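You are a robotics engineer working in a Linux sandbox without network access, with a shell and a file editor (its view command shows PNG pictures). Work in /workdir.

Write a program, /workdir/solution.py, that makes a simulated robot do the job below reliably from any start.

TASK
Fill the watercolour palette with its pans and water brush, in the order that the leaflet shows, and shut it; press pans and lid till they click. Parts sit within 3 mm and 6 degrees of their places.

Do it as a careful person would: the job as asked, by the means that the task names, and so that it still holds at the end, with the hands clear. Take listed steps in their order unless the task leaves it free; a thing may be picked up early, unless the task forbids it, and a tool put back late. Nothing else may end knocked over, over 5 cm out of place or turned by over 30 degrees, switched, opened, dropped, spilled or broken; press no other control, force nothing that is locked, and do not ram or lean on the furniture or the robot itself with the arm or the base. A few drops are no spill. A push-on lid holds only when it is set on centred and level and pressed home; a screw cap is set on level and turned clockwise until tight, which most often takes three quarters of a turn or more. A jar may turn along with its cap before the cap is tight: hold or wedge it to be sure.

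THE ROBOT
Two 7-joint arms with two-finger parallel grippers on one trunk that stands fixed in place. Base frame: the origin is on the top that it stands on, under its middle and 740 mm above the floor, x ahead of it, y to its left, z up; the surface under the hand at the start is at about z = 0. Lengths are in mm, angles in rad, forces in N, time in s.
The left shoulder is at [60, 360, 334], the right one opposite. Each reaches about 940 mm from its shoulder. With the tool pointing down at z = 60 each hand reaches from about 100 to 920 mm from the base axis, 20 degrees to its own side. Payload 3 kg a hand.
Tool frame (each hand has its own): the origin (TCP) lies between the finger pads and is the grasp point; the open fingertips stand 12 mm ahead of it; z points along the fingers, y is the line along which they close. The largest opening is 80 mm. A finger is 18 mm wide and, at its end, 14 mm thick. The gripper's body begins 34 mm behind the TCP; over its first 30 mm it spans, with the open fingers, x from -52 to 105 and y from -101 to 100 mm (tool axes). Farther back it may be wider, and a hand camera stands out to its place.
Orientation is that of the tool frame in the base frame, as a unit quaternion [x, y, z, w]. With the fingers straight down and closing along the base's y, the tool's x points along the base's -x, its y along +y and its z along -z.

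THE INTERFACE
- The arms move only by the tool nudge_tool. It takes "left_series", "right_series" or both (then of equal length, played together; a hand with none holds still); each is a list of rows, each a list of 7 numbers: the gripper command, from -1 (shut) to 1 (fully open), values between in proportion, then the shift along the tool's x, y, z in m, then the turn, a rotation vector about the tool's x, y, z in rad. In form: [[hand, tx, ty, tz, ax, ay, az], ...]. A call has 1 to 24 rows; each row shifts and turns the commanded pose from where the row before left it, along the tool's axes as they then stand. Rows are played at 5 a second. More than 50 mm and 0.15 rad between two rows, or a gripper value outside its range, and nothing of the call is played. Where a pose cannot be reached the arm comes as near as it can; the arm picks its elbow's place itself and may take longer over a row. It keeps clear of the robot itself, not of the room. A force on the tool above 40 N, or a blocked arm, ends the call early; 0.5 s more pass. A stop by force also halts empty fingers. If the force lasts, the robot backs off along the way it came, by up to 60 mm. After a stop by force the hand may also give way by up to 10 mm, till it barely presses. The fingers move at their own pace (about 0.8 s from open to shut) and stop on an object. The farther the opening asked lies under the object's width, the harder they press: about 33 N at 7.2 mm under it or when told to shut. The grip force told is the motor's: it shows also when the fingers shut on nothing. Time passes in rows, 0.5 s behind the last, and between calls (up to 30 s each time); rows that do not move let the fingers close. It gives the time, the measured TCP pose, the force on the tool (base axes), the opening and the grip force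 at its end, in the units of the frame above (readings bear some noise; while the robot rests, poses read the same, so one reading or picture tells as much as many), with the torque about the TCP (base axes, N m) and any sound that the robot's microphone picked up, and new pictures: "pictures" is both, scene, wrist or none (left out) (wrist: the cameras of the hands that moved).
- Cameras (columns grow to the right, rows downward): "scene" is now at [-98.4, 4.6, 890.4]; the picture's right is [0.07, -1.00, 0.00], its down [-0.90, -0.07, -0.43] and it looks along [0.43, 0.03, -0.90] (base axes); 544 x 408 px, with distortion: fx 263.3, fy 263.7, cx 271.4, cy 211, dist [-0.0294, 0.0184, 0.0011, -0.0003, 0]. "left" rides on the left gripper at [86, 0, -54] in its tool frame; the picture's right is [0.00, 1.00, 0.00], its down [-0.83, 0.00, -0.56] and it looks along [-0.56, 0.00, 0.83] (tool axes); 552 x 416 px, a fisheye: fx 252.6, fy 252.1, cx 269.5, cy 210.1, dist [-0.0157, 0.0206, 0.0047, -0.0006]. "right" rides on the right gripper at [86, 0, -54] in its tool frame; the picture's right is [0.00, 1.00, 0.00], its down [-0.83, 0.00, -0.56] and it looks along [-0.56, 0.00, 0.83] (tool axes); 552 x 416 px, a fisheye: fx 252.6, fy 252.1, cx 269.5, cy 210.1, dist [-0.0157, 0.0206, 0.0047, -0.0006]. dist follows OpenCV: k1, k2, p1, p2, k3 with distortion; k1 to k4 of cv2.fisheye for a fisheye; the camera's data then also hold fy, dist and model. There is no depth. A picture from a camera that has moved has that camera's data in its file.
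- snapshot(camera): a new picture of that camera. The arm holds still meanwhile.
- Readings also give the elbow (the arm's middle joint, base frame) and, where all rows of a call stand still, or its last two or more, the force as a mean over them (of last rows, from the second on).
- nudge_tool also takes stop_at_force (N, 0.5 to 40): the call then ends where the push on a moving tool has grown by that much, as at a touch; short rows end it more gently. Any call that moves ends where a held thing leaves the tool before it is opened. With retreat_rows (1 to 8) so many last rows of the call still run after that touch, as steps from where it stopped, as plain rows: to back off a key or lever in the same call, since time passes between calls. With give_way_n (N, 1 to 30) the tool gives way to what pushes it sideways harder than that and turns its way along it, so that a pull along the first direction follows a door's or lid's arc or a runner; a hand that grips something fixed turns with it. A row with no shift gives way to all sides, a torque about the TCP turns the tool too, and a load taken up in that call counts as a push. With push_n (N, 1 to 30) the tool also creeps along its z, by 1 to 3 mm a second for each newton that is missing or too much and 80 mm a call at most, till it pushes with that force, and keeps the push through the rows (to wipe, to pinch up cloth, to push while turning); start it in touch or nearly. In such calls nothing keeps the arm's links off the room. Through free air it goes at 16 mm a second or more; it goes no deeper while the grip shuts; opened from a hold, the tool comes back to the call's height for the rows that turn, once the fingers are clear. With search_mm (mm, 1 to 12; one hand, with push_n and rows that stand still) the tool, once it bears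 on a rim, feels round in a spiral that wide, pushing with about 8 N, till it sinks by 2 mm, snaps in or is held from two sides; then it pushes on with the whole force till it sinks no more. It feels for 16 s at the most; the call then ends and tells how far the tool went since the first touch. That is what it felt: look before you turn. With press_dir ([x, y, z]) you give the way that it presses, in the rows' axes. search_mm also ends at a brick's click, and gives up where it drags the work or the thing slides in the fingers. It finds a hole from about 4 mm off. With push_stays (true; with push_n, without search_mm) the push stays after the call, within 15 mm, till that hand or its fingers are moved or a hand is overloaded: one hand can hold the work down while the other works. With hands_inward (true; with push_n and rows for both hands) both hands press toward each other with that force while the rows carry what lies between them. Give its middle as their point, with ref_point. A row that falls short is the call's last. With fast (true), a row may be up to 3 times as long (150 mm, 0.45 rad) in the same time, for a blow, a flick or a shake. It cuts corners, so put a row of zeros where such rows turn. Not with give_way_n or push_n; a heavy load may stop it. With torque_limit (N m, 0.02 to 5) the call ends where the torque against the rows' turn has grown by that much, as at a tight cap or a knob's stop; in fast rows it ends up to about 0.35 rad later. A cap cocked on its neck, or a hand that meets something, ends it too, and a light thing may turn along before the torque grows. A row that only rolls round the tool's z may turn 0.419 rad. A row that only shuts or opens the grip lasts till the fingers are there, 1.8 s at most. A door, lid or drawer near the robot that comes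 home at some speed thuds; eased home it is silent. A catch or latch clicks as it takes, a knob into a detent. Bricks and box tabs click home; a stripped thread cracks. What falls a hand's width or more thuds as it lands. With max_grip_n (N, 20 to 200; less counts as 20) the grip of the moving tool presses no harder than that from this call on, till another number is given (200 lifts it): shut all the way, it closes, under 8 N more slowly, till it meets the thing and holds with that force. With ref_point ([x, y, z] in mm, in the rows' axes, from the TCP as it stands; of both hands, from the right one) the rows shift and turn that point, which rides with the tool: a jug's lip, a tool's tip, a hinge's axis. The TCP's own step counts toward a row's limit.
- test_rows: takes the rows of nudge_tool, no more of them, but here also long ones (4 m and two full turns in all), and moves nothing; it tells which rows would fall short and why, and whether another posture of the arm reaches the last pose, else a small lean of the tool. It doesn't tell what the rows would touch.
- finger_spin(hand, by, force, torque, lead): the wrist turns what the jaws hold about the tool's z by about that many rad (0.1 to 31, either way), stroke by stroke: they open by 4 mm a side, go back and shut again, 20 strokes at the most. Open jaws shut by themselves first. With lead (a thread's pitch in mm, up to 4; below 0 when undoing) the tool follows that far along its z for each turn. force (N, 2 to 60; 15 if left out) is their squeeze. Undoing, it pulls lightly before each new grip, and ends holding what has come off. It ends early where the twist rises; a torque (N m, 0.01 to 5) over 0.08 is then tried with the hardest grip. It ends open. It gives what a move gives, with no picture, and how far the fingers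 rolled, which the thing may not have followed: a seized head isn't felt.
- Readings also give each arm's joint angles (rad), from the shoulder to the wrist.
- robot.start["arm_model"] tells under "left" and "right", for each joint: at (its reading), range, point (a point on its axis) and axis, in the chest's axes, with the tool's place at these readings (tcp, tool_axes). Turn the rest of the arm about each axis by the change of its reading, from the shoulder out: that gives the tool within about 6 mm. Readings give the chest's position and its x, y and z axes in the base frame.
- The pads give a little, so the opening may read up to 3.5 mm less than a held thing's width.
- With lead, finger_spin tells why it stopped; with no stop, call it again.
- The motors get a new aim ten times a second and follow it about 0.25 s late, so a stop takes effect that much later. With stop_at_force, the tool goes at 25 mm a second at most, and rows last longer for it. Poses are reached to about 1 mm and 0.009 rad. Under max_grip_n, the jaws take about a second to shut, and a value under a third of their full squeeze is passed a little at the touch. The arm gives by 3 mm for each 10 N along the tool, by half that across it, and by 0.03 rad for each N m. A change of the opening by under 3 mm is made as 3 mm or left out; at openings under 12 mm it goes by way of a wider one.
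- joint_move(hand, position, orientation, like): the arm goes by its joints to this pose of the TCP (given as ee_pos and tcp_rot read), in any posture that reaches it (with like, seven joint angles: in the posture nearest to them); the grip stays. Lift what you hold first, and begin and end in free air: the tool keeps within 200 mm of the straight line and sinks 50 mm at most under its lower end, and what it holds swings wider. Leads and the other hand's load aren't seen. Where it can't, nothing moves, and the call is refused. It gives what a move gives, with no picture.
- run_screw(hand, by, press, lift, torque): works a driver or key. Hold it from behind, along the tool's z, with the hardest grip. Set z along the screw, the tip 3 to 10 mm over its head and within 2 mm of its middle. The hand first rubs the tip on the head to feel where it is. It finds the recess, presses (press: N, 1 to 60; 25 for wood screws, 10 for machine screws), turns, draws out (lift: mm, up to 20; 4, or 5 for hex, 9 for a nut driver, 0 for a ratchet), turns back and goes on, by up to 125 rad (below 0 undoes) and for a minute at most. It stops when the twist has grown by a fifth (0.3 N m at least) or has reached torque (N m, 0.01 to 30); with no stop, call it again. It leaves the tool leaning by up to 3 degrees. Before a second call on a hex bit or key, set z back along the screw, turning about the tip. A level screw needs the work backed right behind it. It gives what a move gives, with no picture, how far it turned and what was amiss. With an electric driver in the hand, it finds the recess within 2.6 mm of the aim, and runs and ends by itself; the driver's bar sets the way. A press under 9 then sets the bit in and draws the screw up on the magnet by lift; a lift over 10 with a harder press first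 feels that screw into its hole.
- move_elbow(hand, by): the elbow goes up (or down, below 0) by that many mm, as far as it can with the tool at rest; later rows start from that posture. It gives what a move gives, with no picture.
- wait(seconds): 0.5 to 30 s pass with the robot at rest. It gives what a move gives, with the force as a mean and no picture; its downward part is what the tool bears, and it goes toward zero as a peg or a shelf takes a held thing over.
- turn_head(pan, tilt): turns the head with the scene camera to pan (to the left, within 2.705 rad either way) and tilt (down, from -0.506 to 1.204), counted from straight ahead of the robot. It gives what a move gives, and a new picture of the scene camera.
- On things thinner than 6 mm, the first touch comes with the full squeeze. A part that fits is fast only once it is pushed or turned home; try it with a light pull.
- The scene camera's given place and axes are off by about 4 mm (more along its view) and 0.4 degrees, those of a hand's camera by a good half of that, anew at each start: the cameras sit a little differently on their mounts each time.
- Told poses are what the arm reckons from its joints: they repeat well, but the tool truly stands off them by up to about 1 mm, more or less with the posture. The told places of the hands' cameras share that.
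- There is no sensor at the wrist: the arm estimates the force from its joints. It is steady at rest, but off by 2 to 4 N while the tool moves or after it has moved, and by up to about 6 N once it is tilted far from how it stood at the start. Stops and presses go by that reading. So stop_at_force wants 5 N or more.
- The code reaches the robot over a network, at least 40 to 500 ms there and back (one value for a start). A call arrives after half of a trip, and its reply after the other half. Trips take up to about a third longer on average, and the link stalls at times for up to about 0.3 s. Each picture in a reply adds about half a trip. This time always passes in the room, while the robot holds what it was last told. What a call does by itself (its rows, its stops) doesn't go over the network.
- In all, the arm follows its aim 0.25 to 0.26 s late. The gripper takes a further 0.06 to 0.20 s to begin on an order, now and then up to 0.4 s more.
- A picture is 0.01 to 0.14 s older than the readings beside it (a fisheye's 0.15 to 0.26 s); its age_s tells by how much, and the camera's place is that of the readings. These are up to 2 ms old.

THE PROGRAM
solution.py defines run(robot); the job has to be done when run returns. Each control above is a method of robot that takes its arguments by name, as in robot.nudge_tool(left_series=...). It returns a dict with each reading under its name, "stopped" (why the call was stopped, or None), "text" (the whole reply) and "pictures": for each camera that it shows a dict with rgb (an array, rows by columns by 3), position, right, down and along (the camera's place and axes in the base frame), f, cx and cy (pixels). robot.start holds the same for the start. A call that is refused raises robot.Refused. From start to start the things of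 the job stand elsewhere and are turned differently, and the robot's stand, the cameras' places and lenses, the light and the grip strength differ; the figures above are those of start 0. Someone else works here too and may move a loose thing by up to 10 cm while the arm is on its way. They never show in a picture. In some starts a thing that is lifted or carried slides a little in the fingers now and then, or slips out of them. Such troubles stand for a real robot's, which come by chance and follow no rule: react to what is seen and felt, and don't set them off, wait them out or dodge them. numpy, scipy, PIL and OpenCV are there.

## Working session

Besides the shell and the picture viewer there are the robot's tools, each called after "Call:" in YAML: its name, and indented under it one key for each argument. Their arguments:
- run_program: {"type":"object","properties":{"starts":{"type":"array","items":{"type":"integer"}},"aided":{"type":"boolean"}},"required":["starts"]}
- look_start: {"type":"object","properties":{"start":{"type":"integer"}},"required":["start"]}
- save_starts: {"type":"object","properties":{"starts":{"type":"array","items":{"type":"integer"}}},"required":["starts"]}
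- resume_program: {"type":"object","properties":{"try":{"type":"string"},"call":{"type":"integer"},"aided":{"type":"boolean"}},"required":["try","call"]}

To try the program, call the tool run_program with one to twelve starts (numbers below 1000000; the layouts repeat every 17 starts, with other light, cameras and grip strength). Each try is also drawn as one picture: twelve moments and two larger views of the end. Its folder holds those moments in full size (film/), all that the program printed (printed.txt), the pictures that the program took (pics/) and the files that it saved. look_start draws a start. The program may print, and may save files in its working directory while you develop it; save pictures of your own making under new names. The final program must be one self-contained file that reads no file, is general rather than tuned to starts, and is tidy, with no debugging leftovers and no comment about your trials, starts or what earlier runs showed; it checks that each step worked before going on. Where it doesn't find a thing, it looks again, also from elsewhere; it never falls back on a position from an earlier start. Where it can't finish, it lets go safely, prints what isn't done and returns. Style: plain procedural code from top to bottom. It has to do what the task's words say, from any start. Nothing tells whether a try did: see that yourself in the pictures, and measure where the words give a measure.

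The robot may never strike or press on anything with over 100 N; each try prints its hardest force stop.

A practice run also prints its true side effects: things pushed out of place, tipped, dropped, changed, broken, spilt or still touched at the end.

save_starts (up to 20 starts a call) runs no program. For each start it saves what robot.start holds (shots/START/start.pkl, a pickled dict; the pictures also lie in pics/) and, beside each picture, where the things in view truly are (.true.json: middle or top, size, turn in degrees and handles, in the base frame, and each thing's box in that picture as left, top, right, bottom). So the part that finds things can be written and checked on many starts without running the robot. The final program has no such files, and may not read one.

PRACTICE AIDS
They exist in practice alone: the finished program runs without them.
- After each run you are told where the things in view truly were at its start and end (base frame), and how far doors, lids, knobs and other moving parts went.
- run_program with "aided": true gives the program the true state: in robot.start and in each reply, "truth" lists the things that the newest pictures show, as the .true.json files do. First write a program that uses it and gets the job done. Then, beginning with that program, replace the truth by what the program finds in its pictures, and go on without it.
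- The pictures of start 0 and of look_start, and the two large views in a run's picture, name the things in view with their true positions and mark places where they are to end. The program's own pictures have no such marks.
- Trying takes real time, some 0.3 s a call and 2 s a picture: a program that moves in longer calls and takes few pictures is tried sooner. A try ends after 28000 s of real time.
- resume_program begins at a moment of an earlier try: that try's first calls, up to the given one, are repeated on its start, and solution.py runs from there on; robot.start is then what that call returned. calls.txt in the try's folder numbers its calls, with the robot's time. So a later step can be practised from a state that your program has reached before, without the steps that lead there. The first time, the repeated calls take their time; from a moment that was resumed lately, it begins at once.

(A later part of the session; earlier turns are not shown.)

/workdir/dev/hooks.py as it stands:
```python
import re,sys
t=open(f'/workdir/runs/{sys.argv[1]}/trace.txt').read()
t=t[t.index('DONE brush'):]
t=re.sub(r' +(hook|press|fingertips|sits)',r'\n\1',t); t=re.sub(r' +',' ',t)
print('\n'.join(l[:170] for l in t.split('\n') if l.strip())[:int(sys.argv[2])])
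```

```bash
cd /workdir/dev; sed -n 420,460p parts/70_steps.py; cat bx.sh exp_brush.py exp_lid.py hk.sh; python3 hooks.py 035_start231 200 | tail -60
```

```text
# ---------------------------------------------------------------- the job

def run(robot):
    job = SimpleNamespace(robot=robot, reading=robot.start, arm=RIGHT, opening=OPEN, mounts={}, drift=np.zeros(3),
                          clicked=False, leaflet=None, board=None, hues=None, rests=[], held=None, done=[],
                          places=dict.fromkeys(['palette', 'lid', 'brush', *PANS]))
    try:
        take_over(job, RIGHT)
        move(job, [np.r_[350, job.pose[1:]]])
        take_over(job, LEFT)
        search(job, list(job.places))
        if job.places['brush'] is not None:
            job.rests = [(job.places['brush'] @ frame((0, y, -9.5)), REST) for y in (REST_Y, -REST_Y)]
        for name in ORDER:
            bring_home(job, name)
    except (RuntimeError, robot.Refused) as trouble:
        print(f'Stopped: {trouble}')
    with suppress(RuntimeError, robot.Refused):
        if job.held:
            recover(job)
        lift_hand(job, 2 * TRAVEL_HEIGHT)
    left = [name for name in ORDER if name not in job.done]
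    print('Not done: ' + ', '.join(left) if left else 'The palette is filled and shut.')
#!/bin/bash
# usage: bx.sh expfile "extra python line"
cd /workdir/dev; (cat parts/*.py brief.py; echo "$2"; cat $1 rec.py) > ../solution.py; python -m py_compile ../solution.py


def run(robot):
    job = SimpleNamespace(robot=robot, reading=robot.start, arm=RIGHT, opening=OPEN, mounts={}, drift=np.zeros(3),
                          clicked=False, leaflet=None, board=None, hues=None, rests=[], held=None, done=list(PANS),
                          places=dict.fromkeys(['palette', 'brush', 'lid']), tried=[], barred=[], regrips=0)
    job.hues = dict(zip(PANS, np.radians([50, 24, 1, -27, -93, -145, 121]))); job.barrel_first = True
    job.board = level(340, BOARD_Y, 3, 0); job.leaflet = leaflet_frame(525, 0, 0.4)
    take_over(job, RIGHT)
    lift_hand(job, 100)
    job.rests = [(level(437, BOARD_Y, 24, 0) @ frame((0, y, -9.5)), REST) for y in (REST_Y, -REST_Y)]
    search(job, ['palette', 'brush', 'lid'])
    def show():
        t = {t['name']: t for t in robot.snapshot(camera='right')['truth']}
        print('      ', [(t[n]['centre'], t[n]['yaw'], t[n]['tilt']) for n in t if 'brush' in n or n == 'watercolour palette'])
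    show()
    print(settle(job, "brush"))
    show()


def hook2(job, seat, P, R, steps):
    ways = []
    for x, y in product((1, -1), repeat=2):
        corner = LID / 2 * [x, y, -1]
        slants = [frame(corner + np.multiply(shift, (x, y, 1)), turn([-P * y * pitch, R * x * roll, 0]))
                  for shift, pitch, roll in steps]
        ways.append([home_pose(job, job.arm, 'lid', job.grip, seat @ T @ frame(-corner)) for T in slants])
    for way in sorted(ways, key=lambda way: max(strain(job.arm, tool_frame(pose)) for pose in way)):
        if reaches(job, way):
            o = []
            for pose in way[:1] + way:
                aim(job, pose)
                o.append('%s%s' % (np.round((pose_for(job.arm, measured(job)) - pose)[1:3], 1), np.round(force(job)).astype(int)))
            print('   ', np.round(way[0][3:5], 2), *o[2:])
            return


def run(robot):
    job = SimpleNamespace(robot=robot, reading=robot.start, arm=RIGHT, opening=OPEN, mounts={}, drift=np.zeros(3),
                          clicked=False, leaflet=None, board=None, hues=None, rests=[], held=None, done=PANS + ['brush'],
                          places=dict.fromkeys(['palette', 'lid']), tried=[], barred=[], regrips=0)
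    job.hues = dict(zip(PANS, np.radians([50, 24, 1, -27, -93, -145, 121]))); job.barrel_first = True
    job.board = level(BOARD_X, BOARD_Y, 3, 0); job.leaflet = leaflet_frame(BOARD_X + 185, 0, 0.4)
    take_over(job, RIGHT)
    lift_hand(job, 100)
    search(job, ['palette', 'lid'])
    while True:
        if pick_up(job, 'lid'):
            fit_grip(job, look(job))
            if ways_home(job, job.arm, 'lid', job.grip): break
            put_down(job)
    _, pose, seat = ways_home(job, job.arm, 'lid', job.grip)[0]
    travel(job, raised(pose, loaded_points(job)))
    def tru():
        r = robot.snapshot(camera='right')['truth']
        return {t['name']: t for t in r}
    def show():
        t = tru(); print('      ', [(t[n]['centre'], t[n]['yaw'], t[n]['tilt']) for n in ('palette lid', 'watercolour palette')], np.round((measured(job) @ job.grip)[:3, 3], 1), force(job), job.clicked)
    off = job.places['palette'][:2, 3] - tru()['watercolour palette']['centre'][:2]
    print('off', off)
    for variant, e in CASES:
        t = tru()['watercolour palette']
        job.places['palette'] = level(*(np.array(t['centre'][:2]) + off + e[:2]), 11, np.radians(t['yaw'] + 90) + e[2])
        aim(job, lifted(home_pose(job, job.arm, 'lid', job.grip, seat), 14))
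        watch(job)
        print('ERR', variant, e)
        grip = job.grip
        flip = np.sign(seat[0, 0])
        job.grip = grip @ frame((0, 0, 11), turn([-e[3] * flip, 0, 0])) @ frame((0, 0, -11))
        try:
            hook2(job, seat, *VARIANTS[variant])
            move(job, [lifted(job.pose, -1.5)]); show()
        except RuntimeError as err:
            print(err)
        job.grip = grip
        move(job, [lifted(job.pose, 19)])
VARIANTS = {'old': (0.03, 0.08, (((2, 2.8, 11), 1, 1), ((2, 2.8, 3.5), 1, 1), ((2, -1.8, 3.5), 1, 1), ((2, -2.3, 3.5), 0, 1), ((-1, -2, 3.5), 0, 1), ((-1.4, -2, 2), 0, 0))),
 'deep': (0.045, 0.11, (((2, 3, 11), 1, 1), ((2, 3, 1), 1, 1), ((2, -1.8, 1), 1, 1), ((2, -2.2, 2), 0, 1), ((-1, -1.8, 2), 0, 1), ((-1.2, -1.6, 2), 0, 0)))}
CASES = [(v, e) for e in ((0,0,0,0), (0,0,0,0.012), (0,0,0,-0.012), (0,0,0,0.02)) for v in ('old', 'deep')]
CASES = [('deep', e) for e in ((1.2,1.8,0,0.015),(-1.2,-1.8,0,0.015),(1.2,-1.8,0.008,-0.015),(-1.2,1.8,-0.008,-0.015),(0,2.2,0,0.02),(0,-2.2,0,0.02),(0,-2.2,0,-0.02),(0,0,0.015,0.01),(0,0,-0.015,-0.01),(0,0,0,0.028),(0,0,0,-0.028), (-1.8,0,0,0), (1.8,0,0,0))]
VARIANTS['deep'] = (0.045, 0.11, (((2.5, 3.2, 11), 1, 1), ((2.5, 3.2, 1), 1, 1), ((2.5, -2, 1), 1, 1), ((2.5, -2.4, 2), 0, 1), ((-1.9, -2.2, 2), 0, 1), ((-2.2, -2, 2), 0, 0)))
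sed -n '/^off/,$p' ../runs/$1/trace.txt | sed 's/\[pic [0-9]* call [0-9]*\]//g; s/  */ /g' | cut -c1-330
DONE brush 614.9
plan lid right 2.95 [358.11 416.39 27.65 0.26 -0. 1.57] 80 [260.77 417.9 31.78 0.26 0. 1.58] [pic 77 call 502] refit palette 0.82 False (260.6 390.2 10.5 | 0.2 -0.2 yaw 0
 [pic 78 cal
```

```bash
cd /workdir/dev; cat parts/20_cam.py parts/30_models.py
```

```text
# ---------------------------------------------------------------- pictures

def develop(picture, opening):
    """A picture with its white balanced, and with the frame and opening of the hand that took it."""
    view = dict(picture, opening=opening, eye=np.asarray(picture['position'], float))
    view['axes'] = np.array([picture['right'], picture['down'], picture['along']], float)
    axes = Rotation.from_matrix(view['axes'].T @ CAMERA_AXES).as_matrix()
    view['tool'] = frame(view['eye'] - axes @ CAMERA_PLACE, axes)
    rgb = picture['rgb'].astype(np.float32)
    lit = rgb[::4, ::4].reshape(-1, 3)
    lit = lit[(lit.min(axis=1) > 25) & (lit.max(axis=1) < 250)]
    tint = lit / lit.mean(axis=1, keepdims=True)
    white = np.ones(3)
    for reach in (0.35, 0.2, 0.12):
        near = np.abs(tint / white - 1).max(axis=1) < reach
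        white = np.median(tint[near], axis=0) if near.any() else white
    view['rgb'] = cv2.GaussianBlur(rgb / white.astype(np.float32), (0, 0), 0.6)
    return view


def moved_view(view, T):
    return dict(view, eye=apply(T, view['eye']), axes=view['axes'] @ T[:3, :3].T)


def project(view, points):
    x, y, z = np.moveaxis((points - view['eye']) @ view['axes'].T, -1, 0)
    r = np.hypot(x, y) + 1e-9
    t = np.arctan2(r, z)
    s = t * np.polyval([*view['dist'][3::-1], 1], t * t) / r
    return np.stack([view['cx'] + view['f'] * x * s, view['cy'] + view['fy'] * y * s], axis=-1)


def sight_lines(view, pixels):
    K = np.array([[view['f'], 0, view['cx']], [0, view['fy'], view['cy']], [0, 0, 1.0]])
    flat = cv2.fisheye.undistortPoints(np.asarray(pixels, float).reshape(-1, 1, 2), K,
                                       np.array(view['dist'][:4], float)).reshape(-1, 2)
    d = np.c_[flat, np.ones(len(flat))] @ view['axes']
    return d / np.linalg.norm(d, axis=1, keepdims=True)


def on_height(view, pixels, z):
    d = sight_lines(view, pixels)
    return view['eye'] + d * ((z - view['eye'][2]) / np.minimum(d[:, 2:], -0.02))


def visible(view, points, blockers=(), margin=2.0):
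    """Which points are in the picture and behind neither the hand nor a blocker."""
    rows, columns = view['rgb'].shape[:2]
    u, v = np.moveaxis(project(view, points), -1, 0)
    seen = (np.hypot(u - columns / 2, v - rows / 2) < 0.48 * columns) & (v > 3) & (v < rows - 4)
    back = np.linalg.inv(view['tool'])
    eye, local = apply(back, view['eye']), apply(back, points)
    for low, high in hand_boxes(view['opening'])[:6] if margin is not None else ():
        seen &= ~crosses(eye, local, np.subtract(low, margin), np.add(high, margin))
    for T, size in blockers:
        back, half = np.linalg.inv(T), np.asarray(size) / 2 + 0.5
        seen &= ~crosses(apply(back, view['eye']), apply(back, points), -half, half)
    return seen


def sample(image, pixels):
    p = pixels.astype(np.float32).reshape(-1, pixels.shape[-2], 2)
    out = cv2.remap(image, p[..., 0], p[..., 1], cv2.INTER_LINEAR, borderMode=cv2.BORDER_REPLICATE)
    return out.reshape(pixels.shape[:-1] + image.shape[2:])


def plane_grid(T, xs, ys):
    X, Y = np.meshgrid(xs, ys, indexing='ij')
    return apply(T, np.stack([X, Y, np.zeros_like(X)], axis=-1))


def rectify(view, grid):
    return sample(view['rgb'], project(view, grid)), visible(view, grid)


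def chroma(rgb):
    """Colour without brightness, as a complex number: its angle is the hue, its size the saturation."""
    r, g, b = np.moveaxis(np.asarray(rgb, np.float32), -1, 0)
    return (r - (g + b) / 2 + 0.866j * (g - b)) / (np.maximum(np.maximum(r, g), b) + 4)


def channel(hue):
    """Weights for red, green and blue that respond to this hue and not to grey."""
    return np.cos(hue - np.array([0, 2, 4]) * np.pi / 3)


# ---------------------------------------------------------------- fitting outlines

def edge(a, b, outward, weights, step=2.0):
    """Samples of a straight edge across which the weighted colour falls in the outward direction."""
    a, b = np.asarray(a, float), np.asarray(b, float)
    length = np.linalg.norm(b - a)
    n = max(2, int(length / step))
    points = a + np.outer((np.arange(n) + 0.5) / n, b - a)
    return np.c_[points, np.tile(np.r_[(b - a) / length, outward, weights], (n, 1))]


def find_edges(view, T, samples, reach, blockers, margin):
    """For each visible sample: its point, where its edge lies in the picture, the normal there, the
    pixels per mm and the contrast."""
    samples = samples[visible(view, apply(T, samples[:, :3]), blockers, margin)]
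    if not len(samples):
        return None
    points = apply(T, samples[:, :3])
    pixel = project(view, points)
    along = project(view, points + samples[:, 3:6] @ T[:3, :3].T * 0.1) - pixel
    along /= np.linalg.norm(along, axis=1, keepdims=True) + 1e-9
    normal = along[:, ::-1] * [1, -1]
    outward = project(view, points + samples[:, 6:9] @ T[:3, :3].T * 0.1) - pixel
    normal *= np.sign((normal * outward).sum(axis=1, keepdims=True))
    scale = view['f'] / np.linalg.norm(points - view['eye'], axis=1)
    window = np.maximum(reach * scale, 1.5)
    offsets = np.arange(-int(2 * window.max()) - 3, int(2 * window.max()) + 4) * 0.5
    line = pixel[:, None] + offsets[:, None] * normal[:, None]
    rgb = sum(sample(view['rgb'], line + s * along[:, None]) for s in (-1, 0, 1)) / 3
    profile = (rgb * samples[:, None, 9:12]).sum(axis=2)
    fall, offsets = profile[:, :-2] - profile[:, 2:], offsets[1:-1]
    peak = (fall[:, 1:-1] >= fall[:, :-2]) & (fall[:, 1:-1] > fall[:, 2:])
    nearness = np.clip(1 - 0.6 * (offsets[1:-1] / window[:, None]) ** 2, 0, 1)
    merit = fall[:, 1:-1] * peak * nearness
    i, k = np.arange(len(points)), merit.argmax(axis=1) + 1
    a, b, c = fall[i, k - 1], fall[i, k], fall[i, k + 1]
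    offset = offsets[k] + 0.25 * np.clip((c - a) / np.maximum(2 * b - a - c, 1e-6), -1, 1)
    contrast = np.where(merit.max(axis=1) > 0, b, 0) / (rgb[i, k + 1].max(axis=1) + 8)
    return samples[:, :3], pixel + offset[:, None] * normal, normal, scale, contrast


def shifted(T, change, axes):
    return frame(T[:3, 3] + axes @ change[:3], turn(axes @ change[3:]) @ T[:3, :3])


def fit_outline(views, guess, model, spread, reaches, faint=0.06, blockers=(), axes=np.eye(3), margin=2.0):
    """Moves a thing's frame till its edges lie on those in the pictures. model gives the edges as seen from
    a place in the thing's frame; spread is how far the guess is trusted along and about the axes.
    Returns the frame, and the share and number of the visible samples that found their edge."""
    change, spread, hits = np.zeros(6), np.asarray(spread, float), np.zeros(0)
    steps = np.diag([0.05] * 3 + [0.001] * 3)
    for reach in reaches:
        T = shifted(guess, change, axes)
        found = [(v, find_edges(v, T, model(apply(np.linalg.inv(T), v['eye'])), reach, blockers, margin))
                 for v in views]
        found = [(v, e) for v, e in found if e is not None]
        if not found:
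            return guess, 0.0, 0

        def misses(c):
            moved = shifted(guess, c, axes)
            return np.concatenate([((project(v, apply(moved, e[0])) - e[1]) * e[2]).sum(axis=1) for v, e in found])

        scale, contrast = (np.concatenate([e[k] for _, e in found]) for k in (3, 4))
        noise = np.hypot(0.35, 0.15 * scale)
        clear = np.clip(contrast / faint - 0.5, 0, 1)
        miss = misses(change)
        J = np.stack([(misses(change + s) - miss) / s.sum() for s in steps], axis=1)
        step = np.zeros(6)
        for width in (0.6, 0.4, 0.25, 0.15):
            weight = clear / noise ** 2 / (1 + ((miss + J @ step) / np.maximum(width * reach * scale, noise)) ** 2) / 4
            step = -np.linalg.solve(J.T @ (J * weight[:, None]) + np.diag(spread ** -2),
                                    J.T @ (weight * miss) + change / spread ** 2)
        change = change + step
        hits = (np.abs(miss + J @ step) < 2.2 * noise) & (clear > 0.5)
    return shifted(guess, change, axes), hits.mean(), int(hits.sum())


def pad_edges(opening):
    dark, h = -np.ones(3) / 3, opening / 2
    return np.vstack([edge(np.multiply(a, (1, s, 1)), np.multiply(b, (1, s, 1)), np.multiply(out, (1, s, 1)), dark, 1.0)
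                      for s in (1, -1) for a, b, out in (
                          ((PAD[0], h + PAD[1], PAD[2] + 2), (PAD[0], h + PAD[1], PAD[3] - 1), (0, 1, 0)),
                          ((PAD[0] - 1, h + PAD[1], PAD[2]), (2 - PAD[0], h + PAD[1], PAD[2]), (0, 1, 0)),
                          ((PAD[0], h + 2, PAD[3]), (PAD[0], h + PAD[1] - 1, PAD[3]), (0, 0, 1)),
                          ((-PAD[0], h + 3, PAD[2]), (-PAD[0], h + PAD[1] - 1, PAD[2]), (0, 0, -1)))])


def mount_error(view):
    """The camera's shift on the hand, from where the open finger pads show. None if they are unclear."""
    tool = view['tool']
    edges, along, right = pad_edges(view['opening']), view['axes'][2], view['axes'][0]
    fits = [fit_outline([view], frame(tool[:3, 3] + a * along + b * right, tool[:3, :3]), lambda eye: edges,
                        [5, 5, 5, 0.003, 0.003, 0.003], (4, 2.5, 1.5, 1), faint=0.1, axes=tool[:3, :3], margin=None)
            for a, b in ((0, 0), (5, 0), (-5, 0), (2, 3), (2, -3))]
    seen, share, _ = max(fits, key=lambda fit: fit[1])
    return apply(np.linalg.inv(seen), tool[:3, 3]) if share > 0.75 else None


def palette_edges(eye, done, hues):
    """The gold borders of the empty wells and trough, the palette's outline, and the paint in the filled wells,
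    as far as the things in the palette do not hide them."""
    filled = [name for name in done if name in PANS]
    pockets = [(WELL_X, y, WELL) for y in WELL_YS[len(filled):]] + [(TROUGH_X, 0, TROUGH)] * ('brush' not in done)
    samples = [rectangle(PAINT, channel(hues[name]), 2.5) + np.r_[HOMES[name], np.zeros(9)] for name in filled]
    for axis, sign in product((0, 1), (1, -1)):
        out, run = sign * np.eye(3)[axis], np.eye(3)[1 - axis]
        for x, y, size in pockets:
            middle = np.array([x, y, PALETTE[2] / 2]) - out * size[axis] / 2
            if (eye - middle) @ out > 0.1 * eye[2]:
                middle[2] -= 3.4
            half = run * (size[1 - axis] / 2 - 1.5)
            samples.append(edge(middle - half, middle + half, out, GOLD))
        middle = max((out * half[axis] + UP * z for half, z in PALETTE_STEPS),
                     key=lambda p: (p - eye) @ out / (eye[2] - p[2]))
        half = run * (PALETTE[1 - axis] / 2 - 7)
        samples.append(edge(middle - half, middle + half, out, GOLD, 3.0))
    samples = np.vstack(samples)
    for name in done:
        half = SIZES[name] / 2 + [0.5, 0.5, -0.5]
        samples = samples[~crosses(eye, samples[:, :3], HOMES[name] - half, HOMES[name] + half)]
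    return samples


def rectangle(half, weights, step=1.5):
    x, y, z = half
    return np.vstack([edge((s * x, 1.5 - y, z), (s * x, y - 1.5, z), (s, 0, 0), weights, step) for s in (1, -1)]
                     + [edge((1.5 - x, s * y, z), (x - 1.5, s * y, z), (0, s, 0), weights, step) for s in (1, -1)])


def pan_edges(eye, hue, up):
    """The border of the paint, and of a pan that isn't upright the white, tapering face that lies up."""
    facing = eye[2] - PAINT[2] > (0.3 if up[2] < 0.5 else 0.1) * np.linalg.norm(eye)
    samples = [rectangle(PAINT, channel(hue))[:None if facing else 0]]
    if up[2] < 0.5:
        axis = np.abs(up).argmax()
        face = rectangle(np.roll(PAN / 2, 2 - axis) * [1, 1, np.sign(up[axis])], GREY)
        face = np.hstack([np.roll(part, axis - 2, axis=1) for part in np.hsplit(face, 4)])
        face[:, :2] *= 0.97 + 0.004 * face[:, 2:3]
        samples.append(face)
    return np.vstack(samples)


def held_pan_edges(eye, hue):
    """The long edges of the paint, of which the rim hides the near one; its ends lie in shadow."""
    near = np.sign(eye[1])
    return np.vstack([edge((-10, side * PAINT[1], z), (10, side * PAINT[1], z), (0, side, 0), channel(hue), 1.0)
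                      for side, z in ((near, PAN[2] / 2), (-near, PAINT[2]))])


def lid_edges(eye):
    """The lid's top, and the foot of the walls that face the camera, which are darker than the rest. An end that
    is seen at a grazing angle is left out."""
    samples = []
    for axis, sign in product((0, 1), (1, -1)):
        out, run = sign * np.eye(3)[axis], np.eye(3)[1 - axis] * (LID[1 - axis] / 2 - 4)
        facing = eye @ out - LID[axis] / 2 > 0.1 * eye[2]
        for z, weights in ((1, GREY), (-1, -GREY)) if facing else ((1, SLATE),):
            middle = (out + z * UP) * LID / 2
            if not axis or angle_between(eye - middle, UP) < 1.2:
                samples.append(edge(middle - run, middle + run, out, weights, 1.2 if axis else 2.5))
    return np.vstack(samples)


def brush_edges(eye):
    """The barrel, which lies towards +y, the collar and the cap."""
    y, r, end = np.array([0, 1.0, 0]), BRUSH[0] / 2, BRUSH[1] / 2
    front = eye * [1, 0, 1] / np.hypot(eye[0], eye[2])
    side = np.cross(y, front)
    samples = [edge(s * r * side + a * y, s * r * side + b * y, s * side, weights, 2.5)
               for s in (1, -1) for a, b, weights in ((COLLAR[1] + 2, end - 6, TEAL), (-66, COLLAR[0] - 2, GREY))]
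    for at, lift, out, weights in ((COLLAR[1], r, -1, TEAL), (COLLAR[0], r, 1, GREY),
                                   (-end, 4.2 * np.sign(eye[1] + end), -1, GREY),
                                   (end - 0.8, 3.5 * np.sign(end - eye[1]), 1, TEAL)):
        middle = at * y + lift * front
        samples.append(edge(middle - 2.2 * side, middle + 2.2 * side, out * y, weights, 0.5))
    return np.vstack(samples)
```

```bash
cd /workdir/dev; cat parts/40_find.py
```

```text
# ---------------------------------------------------------------- finding things

def hue_mask(rgb, hue, within, least):
    c = chroma(rgb)
    return (np.abs(wrap(np.angle(c) - hue)) < within) & (np.abs(c) > least)


def leaflet_frame(x, yaw, lean, y=200.0):
    """The leaflet's face: x runs up it from its foot and z stands out towards the robot."""
    return frame((x, y, 0), turn([0, 0, yaw]) @ turn([0, lean - np.pi / 2, 0]))


def before_leaflet(leaflet, points):
    return (points - leaflet[:3, 3]) @ leaflet[:3, 2]


def find_leaflet(views):
    """The upright plane on which the print agrees best between the pictures."""
    prints = []
    for view in views:
        v, u = np.mgrid[:view['rgb'].shape[0]:4, :view['rgb'].shape[1]:4]
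        free = visible(view, view['eye'] + 300 * sight_lines(view, np.c_[u.ravel(), v.ravel()]), margin=4.0)
        free = cv2.resize(free.reshape(u.shape).astype(np.float32), view['rgb'].shape[1::-1])
        light = np.log(view['rgb'] + 15)
        prints.append((cv2.GaussianBlur(light, (0, 0), 1.5) - cv2.GaussianBlur(light, (0, 0), 7)) * free[..., None])

    def disagreement(plane, step):
        grid = plane_grid(leaflet_frame(*plane), np.arange(25, 220, step), np.arange(-420, 480, step))
        seen = np.array([sample(image, project(view, grid)).ravel() for view, image in zip(views, prints)])
        products = seen @ seen.T
        return 1 - (products.sum() / np.trace(products) - 1) / (len(views) - 1)

    best = min(product(np.arange(380, 680, 10.0), (-0.16, -0.08, 0, 0.08, 0.16), (0.45,)),
               key=lambda plane: disagreement(plane, 8.0))
    simplex = np.array(best) + np.vstack([np.zeros(3), np.diag([6, 0.04, 0.08])])
    result = minimize(disagreement, best, args=(4.0,), method='Nelder-Mead',
                      options=dict(initial_simplex=simplex, xatol=0.1, fatol=1e-4, maxfev=120))
    return leaflet_frame(*result.x) if result.fun < 0.8 else None


def read_leaflet(view, leaflet):
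    """From the leaflet's view from above: the hues in the order of the wells, and whether the brush's barrel
    lies at the first well's end. None unless this picture shows the whole of that view."""
    rgb, seen = rectify(view, plane_grid(leaflet, np.arange(280, 10, -1.0), np.arange(500, -450, -1.0)))
    colours = chroma(rgb)
    inked = cv2.morphologyEx(((np.abs(colours) > 0.2) & seen).astype(np.uint8), cv2.MORPH_CLOSE, np.ones((3, 3)))
    for outline in cv2.findContours(inked, cv2.RETR_EXTERNAL, cv2.CHAIN_APPROX_SIMPLE)[0]:
        u, v, w, h = cv2.boundingRect(outline)
        if not (w > 80 and 0.85 < w / h * PALETTE[0] / PALETTE[1] < 1.15 and cv2.contourArea(outline) > 0.83 * w * h
                and seen[max(v - 2, 0):v + h + 2, max(u - 2, 0):u + w + 2].all()):
            continue
        panel = cv2.resize(rgb[v:v + h, u:u + w], (int(PALETTE[1]), int(PALETTE[0])))
        for picture in (panel, panel[::-1, ::-1]):

            def patch(x, y, rows, columns):
                row, column = int(PALETTE[0] / 2 - x), int(PALETTE[1] / 2 - y)
                return chroma(picture[row - rows:row + rows, column - columns:column + columns].mean(axis=(0, 1)))

            swatches = np.array([patch(WELL_X, y, 7, 4) for y in WELL_YS])
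            apart = np.abs(np.angle(swatches[:, None] / swatches)) + np.eye(len(swatches))
            if np.abs(swatches).min() > 0.25 and apart.min() > 0.17:
                return np.angle(swatches), abs(patch(TROUGH_X, 60, 3, 15)) > abs(patch(TROUGH_X, -60, 3, 15))
    return None


def in_work_area(job, points):
    return job.board is None or (box_distance(points, job.board, BOARD) < 130) & (before_leaflet(job.leaflet, points) > 0)


def search_shape(job, views, z, feature, parts, turns, count=1):
    """Where a pattern of rectangles (x, y, size, value) matches a feature of the things at height z, as far as
    they have more of it than the board."""
    xs, ys = np.arange(-40, 720, 2.0), np.arange(-320, 820, 2.0)
    grid = plane_grid(frame((0, 0, z)), xs, ys)
    total, weight = np.zeros(grid.shape[:2]), np.full(grid.shape[:2], 1e-3)
    for view in views:
        rgb, seen = rectify(view, grid)
        value, near = 1.0 * feature(rgb, seen), seen * (300 / np.linalg.norm(grid - view['eye'], axis=2)) ** 3
        ground = [] if job.board is None else value[seen & (box_distance(grid, job.board, BOARD + 99 * UP) < 0)]
        total, weight = total + np.maximum(value - (np.median(ground) if len(ground) else 0), 0) * near, weight + near
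    half = int(max(np.hypot(abs(x) + size[0] / 2, abs(y) + size[1] / 2) for x, y, size, _ in parts) / 2) + 1
    image = np.pad((total / weight * in_work_area(job, grid)).astype(np.float32), half)
    a, b = np.meshgrid(*[2.0 * np.arange(-half, half + 1)] * 2, indexing='ij')
    found = []
    for yaw in turns:
        pattern = np.zeros(a.shape, np.float32)
        for x, y, size, value in parts:
            pattern[(np.abs(a * np.cos(yaw) + b * np.sin(yaw) - x) < size[0] / 2)
                    & (np.abs(b * np.cos(yaw) - a * np.sin(yaw) - y) < size[1] / 2)] = value
        pattern[pattern < 0] *= pattern[pattern > 0].sum() / -pattern[pattern < 0].sum()
        match = cv2.matchTemplate(image, pattern / pattern[pattern > 0].sum(), cv2.TM_CCORR)
        i, j = np.unravel_index(match.argmax(), match.shape)
        found.append((match[i, j], xs[i], ys[j], yaw))
    return sorted(found, reverse=True)[:count]


def find_board(job, views):
    def dark(rgb, seen):
        return rgb.max(axis=2) < 0.7 * np.percentile(rgb.max(axis=2)[seen], 80)

    match, x, y, yaw = search_shape(job, views, BOARD[2], dark, [(0, 0, BOARD[:2] + 40, -1), (0, 0, BOARD[:2], 1)],
                                    np.radians(np.arange(-90, 90, 3)))[0]
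    if match < 0.3:
        raise RuntimeError('the board was not found')
    return fit_outline(views, level(x, y, BOARD[2] / 2, yaw), lambda eye: rectangle(BOARD / 2 - UP, -GREY, 8.0),
                       [8, 8, 0.1, 0.001, 0.001, 0.05], (10, 5, 3))[0]


def palette_guesses(job, views):
    parts = [(0, 0, PALETTE[:2] + 12, -1), (0, 0, PALETTE[:2] - 3, 1), (TROUGH_X, 0, TROUGH, -1)]
    parts += [(WELL_X, y, WELL, -1) for y in WELL_YS]
    found = search_shape(job, views, 15, lambda rgb, seen: hue_mask(rgb, 0.74, 0.2, 0.35), parts,
                         np.radians(np.arange(-180, 180, 4)), 4)
    return [level(x, y, PALETTE_Z, yaw) for _, x, y, yaw in found
            if box_distance((x, y, BOARD[2] / 2), job.board, BOARD) < 10]


def lid_guesses(job, views):
    """Where the lid's colour shows and, once it may have come to lie on the palette, places all over that."""
    def slate(rgb, seen):
        c = chroma(cv2.GaussianBlur(rgb, (0, 0), 1)) * np.exp(2.5j)
        return np.clip(c.real - np.abs(c.imag), 0, 0.25) * 4

    found = search_shape(job, views, 20, slate, [(0, 0, LID[:2] + 26, -1), (0, 0, LID[:2] + 2, 1)],
                         np.radians(np.arange(-90, 90, 4)), 3)
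    guesses = [level(x, y, z, yaw) for match, x, y, yaw in found for z in (16, 26) if match > 0.08]
    if 'brush' in job.done:
        guesses += [job.places['palette'] @ frame((x, y, 15 if x else 11), turn([0, 0, yaw]) @ turn([0, 0.26 * np.sign(x), 0]))
                    for x, y, yaw in product(range(-45, 46, 15), range(-28, 29, 14), (0, 0.17, -0.17))]
    return guesses


def brush_guesses(job, views):
    """Where the barrel's colour shows: at the height of the rests and, once these are known, of the board and lid."""
    barrel = BRUSH[1] / 2 - COLLAR[1]
    return [level(x, y, z, yaw + half) @ frame((0, -COLLAR[1] - barrel / 2, 0))
            for z in ((12, 24, 31) if job.rests else (24,))
            for _, x, y, yaw in search_shape(job, views, z + 1, lambda rgb, seen: hue_mask(rgb, -3.0, 0.3, 0.3),
                                             [(0, 0, (30, barrel + 20), -1), (0, 0, (12, barrel), 1)],
                                             np.radians(np.arange(-90, 90, 3)))
            for half in (0, np.pi)]


def paint_points(frames, points):
    return np.einsum('nij,kj->nki', frames[:, :3, :3], points) + frames[:, None, :3, 3]


def paint_area(view, frames):
    """How many pixels the paint of pans in these frames would fill."""
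    ray = view['eye'] - frames[:, :3, 3] - PAINT[2] * frames[:, :3, 2]
    distance = np.linalg.norm(ray, axis=1)
    facing = (ray * frames[:, :3, 2]).sum(axis=1) / distance
    seen = visible(view, paint_points(frames, corners(2 * PAINT)[1::2])).all(axis=1)
    return 4 * PAINT[0] * PAINT[1] * facing * (view['f'] / distance) ** 2 * (seen & (facing > 0.15))


def paint_match(views, masks, frames):
    """For each frame of a pan: the share of its paint and of the paint's surround that the masks cover, and
    on how many pixels that was seen."""
    frames = np.array(frames)
    inside = paint_points(frames, np.array(list(product((-0.8, -0.4, 0, 0.4, 0.8), (-0.65, 0, 0.65), (1,)))) * PAINT)
    around = paint_points(frames, rectangle(PAINT + [2.5, 2.5, 0], GREY, 6.0)[:, :3])
    areas = np.array([paint_area(view, frames) for view in views])
    weights = np.sqrt(areas) / (np.sqrt(areas).sum(axis=0) + 1e-6)
    covered = [sum(w * sample(mask, project(view, points)).mean(axis=1) for view, mask, w in zip(views, masks, weights))
               for points in (inside, around)]
    return covered[0], covered[1], areas.sum(axis=0)


def paint_masks(views, hue):
    return [hue_mask(view['rgb'], hue, 0.2, 0.3).astype(np.float32) for view in views]


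def floors(job, spot, margin=0.0):
    """The heights at which a pan could stand within the margin of a spot."""
    heights = [0.0]
    for T, size, depths in ((job.board, BOARD, (0,)), (job.places.get('lid'), LID, (0,)),
                            (job.places['palette'], PALETTE, (0, 3.5) + (-8,) * bool(job.done))):
        outside = np.inf if T is None else box_distance(spot, T, [*size[:2], 200])
        if outside < margin:
            heights = heights * bool(outside > -margin) + [T[2, 3] + size[2] / 2 - depth for depth in depths]
    return heights


def pan_guesses(job, views, hue):
    """Frames of a pan, upright, on its side or leaning, that would explain patches of this hue."""
    masks, yaws = paint_masks(views, hue), np.radians(np.arange(0, 360, 15))
    stances = [[turn([0, 0, yaw]) @ turn(tip) for yaw in yaws for tip in tips]
               for tips in ([[0, 0, 0]], [[np.pi / 2, 0, 0], [0, np.pi / 2, 0]], [[0.45, 0, 0], [0, 0.3, 0]])]
    guesses = []
    for view, mask in zip(views, masks):
        _, _, stats, middles = cv2.connectedComponentsWithStats(mask.astype(np.uint8), connectivity=4)
        for pixels, middle in zip(stats[1:, cv2.CC_STAT_AREA], middles[1:]):
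            if pixels < 25:
                continue
            spot = on_height(view, middle, 17)
            full = 4 * PAINT[0] * PAINT[1] * (view['f'] / np.linalg.norm(spot - view['eye'])) ** 2
            if not (0.12 * full < pixels < 1.8 * full and in_work_area(job, spot)[0] and visible(view, spot)[0]):
                continue
            for rarity, turns in enumerate(stances):
                frames = [frame(place - PAINT[2] * R[:, 2], R) for floor in floors(job, spot[0], 20) for R in turns
                          for place in on_height(view, middle, floor + np.abs(R[2]) @ PAN / 2 + PAINT[2] * R[2, 2])]
                inside, around, seen = paint_match(views, masks, frames)
                merit = (inside - around) * np.minimum(seen / 300, 1) ** 0.25 - 0.05 * rarity
                guesses.append((merit.max(), frames[merit.argmax()]))
    return [T for merit, T in sorted(guesses, key=lambda guess: -guess[0])[:6] if merit > 0.4]


def foot(pan):
    points = apply(pan, corners(PAN))
    return points[points[:, 2] < points[:, 2].min() + 0.1].mean(axis=0)


def along_sight(T, eye, rise):
    """A frame moved along the line of sight till it lies so much higher."""
    return frame(T[:3, 3] + (eye - T[:3, 3]) * rise / (eye[2] - T[2, 3]), T[:3, :3])


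def propped(job, pan, name):
    """Whether there is something beside a leaning pan that it could lean on."""
    return any(T[2, 3] + size[2] / 2 > foot(pan)[2] + 2 and box_distance(apply(pan, corners(PAN)), T, size).min() < 8
               for T, size in obstacles(job, name))


def fit_pan(job, views, name, guess):
    """The best of the ways in which a pan near the guess could rest: on a face, or leaning on something."""
    hue, axis = job.hues[name], np.abs(guess[2, :3]).argmax()
    masks = paint_masks(views, hue)

    def fit(start, spread, reaches):
        return fit_outline(views, start, lambda eye: pan_edges(eye, hue, guess[2, :3]), spread, reaches)[:2]

    free = fit(guess, [5, 5, 2.5, 0.25, 0.25, 0.3], (3, 2, 1, 1))[0]
    eye = max(views, key=lambda view: paint_area(view, free[None])[0])['eye']
    flat = frame(free[:3, 3], turn(-tilt_to(free[:3, axis] * np.sign(free[2, axis]))) @ free[:3, :3])
    fits = [(guess, 0.0)]
    for start, spread in ((flat, [3, 3, 0.2, 0.003, 0.003, 0.2]), (free, [3, 3, 0.7, 0.1, 0.1, 0.2])):
        for floor in floors(job, foot(start), 9):
            T, share = fit(along_sight(start, eye, floor - foot(start)[2]), spread, (2.5, 1.5, 1, 1))
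            (inside,), (around,), (pixels,) = paint_match(views, masks, [T])
            merit = max((inside - around) * (0.6 + 0.4 * share), 0.6 * share * (inside > 0.8)) * (pixels > 60)
            if T[2, 2] < 0.5 and all(angle_between(view['eye'] - T[:3, 3], T[:3, 2]) > 1.0 for view in views):
                merit = max(merit, 0.6 * share)
            rarity = 0.03 * (T[2, 2] < 0.5) + 0.08 * (start is free) + 0.06 * (abs(floor - foot(guess)[2]) > 2)
            if floor in floors(job, foot(T), 6) and (start is flat or propped(job, T, name)):
                fits.append((T, merit - rarity))
    return max(fits, key=lambda fit: fit[1])


def fit_palette(job, views, guess):
    blockers = [(views[-1]['tool'] @ job.grip, SIZES[job.held])] if job.held else []
    T, share, hits = fit_outline(views, level(*guess[:2, 3], PALETTE_Z, heading(guess)),
                                 lambda eye: palette_edges(eye, job.done, job.hues), [6, 6, 2, 0.004, 0.004, 0.1],
                                 (4, 2, 1, 1), blockers=blockers)
    return T, (share - 0.15) * (hits > 35)


def fit_thing(job, views, name, guess):
    """The frame of a thing that lies near the guess, and how well the pictures bear it out, from 0 to 1.
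    The lid and the brush keep the height of the guess, and lie level, unless they clearly lie otherwise."""
    if name == 'palette':
        return fit_palette(job, views, guess)
    if name in PANS:
        return fit_pan(job, views, name, guess)
    model, faint, roll = (lid_edges, 0.025, 1) if name == 'lid' else (brush_edges, 0.06, 0.01)
    if angle_between(guess[:3, 2], UP) < 0.07:
        guess = level(*guess[:3, 3], heading(guess))
    kept, freed = (fit_outline(views, guess, model, [6, 6, z, tilt, tilt * roll, 0.1], (6, 4, 2, 1.2, 1.2), faint,
                               axes=guess[:3, :3]) for z, tilt in ((0.5, 0.003), (5, 0.15)))
    T, share, hits = freed if freed[1] > kept[1] + 0.15 else kept
    return T, share * (hits > 25)


def find_thing(job, views, name, least):
    """The frame of a thing that may lie anywhere in the pictures, or None if none is borne out this well."""
    if name in PANS:
        guesses, least = pan_guesses(job, views, job.hues[name]), 0.65
    else:
        guesses = {'palette': palette_guesses, 'lid': lid_guesses, 'brush': brush_guesses}[name](job, views)
    T, merit = max((fit_thing(job, views, name, guess) for guess in guesses), key=lambda fit: fit[1], default=(None, 0))
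    return T if merit > least else None


def bright_patch(light, size):
    """(contrast, row, column, yaw) of the patch of this size that is most clearly brighter than all its sides."""
    found = []
    for yaw in np.radians(np.arange(0, 180, 10)):
        R, steps = turn([0, 0, yaw])[:2, :2], []
        for axis, sign in product((0, 1), (1, -1)):
            out, run = sign * R[:, axis], R[:, 1 - axis] * (size[1 - axis] / 2 - 3)
            steps.append(sum(s * np.roll(light, -np.rint(out * (size[axis] / 2 - 2 * s) + k * run).astype(int), (0, 1))
                             for k in (-1, 0, 1) for s in (1, -1)))
        contrast = np.nan_to_num(np.min(steps, axis=0))
        found.append((contrast.max(), *np.unravel_index(contrast.argmax(), contrast.shape), yaw))
    return max(found)


def find_bare_pan(job, views, name):
    """The frame of a pan in the last picture that turns its paint away from all of them, or None. Where either
    way round would do, the paint is taken to face away from the board, as when a pan has tipped off it."""
    view, xs, fits = views[-1], np.arange(-220, 221.0), []
    v, u = np.mgrid[:view['rgb'].shape[0], :view['rgb'].shape[1]]
    ground = on_height(view, np.c_[u.ravel(), v.ravel()], 3)
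    free = visible(view, ground, [(T, size + 4) for T, size in obstacles(job, name)[:-1]]) & in_work_area(job, ground)
    free &= np.linalg.norm(ground - view['eye'], axis=1) < 340
    light = np.where(free.reshape(u.shape), np.log(view['rgb'].min(axis=2) + 10), np.nan).astype(np.float32)
    for floor, tip in product((0, BOARD[2]), ([np.pi, 0, 0], [np.pi / 2, 0, 0], [0, np.pi / 2, 0])):
        size = np.abs(turn(tip)) @ PAN
        grid = plane_grid(frame((*view['eye'][:2], floor + size[2])), xs, xs)
        _, row, column, yaw = bright_patch(cv2.GaussianBlur(sample(light, project(view, grid)), (3, 3), 1), 0.97 * size)
        for half in (0, np.pi):
            guess = frame(grid[row, column] - size[2] / 2 * UP, turn([0, 0, yaw + half]) @ turn(tip))
            T, merit = fit_pan(job, [view], name, guess)
            inward = box_distance(apply(T, UP), job.board, BOARD) < box_distance(T[:3, 3], job.board, BOARD) - 0.5
            unseen = sum(max(0, paint_area(other, T[None])[0] - 150) for other in views)
            fits.append((T, merit - 0.06 * (inward and T[2, 2] > -0.5) - unseen / 500))
    T, merit = max(fits, key=lambda fit: fit[1])
    print('   bare', round(merit, 2), brief(T))  # dev
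    return T if merit > 0.45 else None


def refit(job, views, name):
    """Updates a thing's place, and tells whether it still lay where it was last seen. A filled palette that
    does not show is under its lid, and keeps its place."""
    before = job.places[name]
    T, merit = (None, 0) if before is None else fit_thing(job, views, name, before)
    doubtful = merit < (0.4 if name in ('palette', 'brush') else 0.65)
    found = find_thing(job, views, name, max(0.4, merit + 0.05)) if doubtful else None
    T = found if found is not None or merit < 0.4 else T
    job.places[name] = before if T is None and name == 'palette' and 'brush' in job.done else T
    print('   refit', name, round(merit, 2), found is not None, brief(T))  # dev
    return T is not None and before is not None and np.linalg.norm(T[:3, 3] - before[:3, 3]) < 12


def fit_grip(job, view, height=None):
    """Updates where the held thing sits in the fingers. Its pitch changes only if the picture leaves no doubt.
    One picture tells little of a pan's height: unless that is given, a pan that shows much lower has slid down."""
    name, tool, pinch = job.held, view['tool'], np.linalg.inv(job.grip)[:3, 3] * [0, 1, 0]
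    before = tool @ job.grip
    if name in PANS:
        model, spread, faint = partial(held_pan_edges, hue=job.hues[name]), [0.05, 4, 0.1, 0.005, 0.001, 0.001], 0.05
    elif name == 'lid':
        model, spread, faint = lid_edges, [0.3, 0.5, 0.6, 0.01, 0.004, 0.02], 0.025
    else:
        model, spread, faint = brush_edges, [0.3, 0.3, 0.25, 0.05, 0.001, 0.02], 0.06
    fits = []
    for shift, pitch in product((0, -5, 5), (0, -0.05, 0.05, -0.12, 0.12, -0.25, 0.25, -0.45, 0.45)):
        guess = before @ frame(pinch, turn([pitch, 0, 0])) @ frame((0, shift, 0))
        T, share, hits = fit_outline([view], guess, lambda eye: model(eye + pinch) - np.r_[pinch, np.zeros(9)], spread,
                                     (3, 2, 1, 1), faint, axes=before[:3, :3], margin=0.0)
        rarity = (0.035 if name == 'brush' else 0.02) * abs(shift) + 0.2 * (pitch != 0) + 0.2 * abs(pitch)
        fits.append((share - rarity, T @ frame(-pinch), share, hits))
    _, T, share, hits = max(fits, key=lambda fit: fit[0])
    nearer, ray = (T[:3, 3] - before[:3, 3]) @ tool[:3, 0], view['eye'] - T[:3, 3]
    if height is not None:
        T = along_sight(T, view['eye'], height - T[2, 3])
    elif name in PANS and nearer > 1.3:
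        T = along_sight(T, view['eye'], -nearer * ray[2] / (ray @ tool[:3, 0]))
    print('   grip', name, round(share, 2), hits, brief(np.linalg.inv(tool @ job.grip) @ T))  # dev
    if share < (0.5 if name in PANS else 0.33) or hits < 20:
        raise RuntimeError(f'{name} does not show where it was gripped')
    job.grip = np.linalg.inv(tool) @ T
```

```bash
cd /workdir/dev; python3 hooks.py 035_start231 5000; echo; tail -25 ../runs/035_start231/calls.txt | cut -c1-220
```

```text
DONE brush 614.9
plan lid right 2.95 [358.11 416.39 27.65 0.26 -0. 1.57] 80 [260.77 417.9 31.78 0.26 0. 1.58] [pic 77 call 502] refit palette 0.82 False (260.6 390.2 10.5 | 0.2 -0.2 yaw 0
 [pic 78 call 506] refit lid 0.9 False (359.8 389.9 14.6 | -0.1 -0.0 yaw -0.2)
 [pic 79 call 509] refit lid 0.76 False (359.9 389.7 15.0 | -0.2 -0.1 yaw -0.2)
 held lid 59.6 True (-0.0 28.4 13.0 | -165.0 0.0 yaw 90.0)
 [pic 80 call 514] grip lid 0.64 72 (-0.3 0.0 0.3 | -0.0 0.0 yaw -0.4)
 [pic 81 call 518] grip lid 0.84 94 (0.0 0.0 0.0 | -0.0 -0.0 yaw 0.0)
 [pic 82 call 521] grip lid 0.78 87 (0.0 -0.0 0.0 | 0.0 -0.0 yaw -0.0)
hook [ 7.64 -6.46 17.62 0.05 0.11 -0.01] [ 0.008 0.16 -0.522 -0.013 -0. 0.007] [ 1.5 -0.4 1.7]
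hook [ 7.64 -6.46 17.62 0.05 0.11 -0.01] [-0.192 -0.14 0.178 0.003 -0.002 -0.003] [ 0.7 -1.1 0.5]
hook [ 7.67 -6.43 7.62 0.05 0.11 -0.01] [-0.218 0.123 0.278 0.002 -0.001 -0.002] [ 0.6 -0.7 1.5]
hook [ 7.65 -1.23 7.64 0.05 0.11 -0.01] [ 0.694 -0.577 -0.142 -0.002 0.004 0.006] [ 0.8 -3.6 0. ]
hook [ 7.36 0.41 3.17 0. 0.11 -0.01] [ 0.387 -0.808 -0.275 -0.001 -0.004 -0. ] [ 0.8 -5.8 0.4]
hook [ 2.96 0.2 3.16 0. 0.11 -0.01] [ 0.587 0.502 0.638 0.004 -0.001 0.001] [ 3. -3.4 -0.9]
hook [0. 0. 0. 0. 0. 0.] [ 0.447 0.797 1.3 0.006 0.01 -0.002] [ 4.2 -2.1 0.3]
press [258.8, 421.2, 33.4] [ 3.7 -1.1 1.5] False
press [258.7, 421.2, 33.3] [ 3.5 -2. 2.5] False
press [258.6, 421.3, 32.9] [ 2.8 -2.3 4.6] False
press [258.6, 421.5, 32.6] [ 2.4 -2.7 5.6] False
press [258.5, 421.6, 32.4] [ 1.7 -4.4 8.2] False
press [258.5, 421.6, 32.4] [ 1.8 -4.3 8. ] False
press [258.5, 421.7, 32.4] [ 1.6 -4.1 8.1] False
press [258.5, 421.7, 32.4] [ 1.6 -4. 8.1] False
 [pic 83 call 549] refit lid 0.63 True (254.7 365.0 26.9 | -0.3 -32.6 yaw 0.3)
lid: there is no way to take lid; looking again
 [pic 84 call 558] [pic 85 call 562] refit palette 0.28 False None
 refit lid 0 True (257.2 391.6 18.9 | 0.2 -1.8 yaw 0.4)
 [pic 86 call 567] refit lid 0.66 False (258.4 391.6 19.5 | -0.1 -0.0 yaw 0.3)
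sits lid (-0.2 -1.4 1.0 | -0.3 0.2 yaw 0.1)
DONE lid 693.3
The palette is filled and shut.

544 658.4 s move_elbow
545 658.5 s test_rows
546 658.7 s test_rows
547 660.6 s nudge_tool
548 661.9 s wait
549 662.0 s snapshot
550 666.0 s nudge_tool
551 667.5 s nudge_tool
552 667.6 s test_rows
553 671.5 s nudge_tool
554 672.4 s joint_move
555 672.5 s test_rows
556 674.8 s nudge_tool
557 676.0 s wait
558 676.2 s snapshot
559 676.4 s test_rows
560 678.2 s nudge_tool
561 679.5 s wait
562 679.6 s snapshot
563 688.1 s test_rows
564 688.2 s test_rows
565 692.1 s nudge_tool
566 693.3 s wait
567 693.4 s snapshot
568 694.6 s nudge_tool
```

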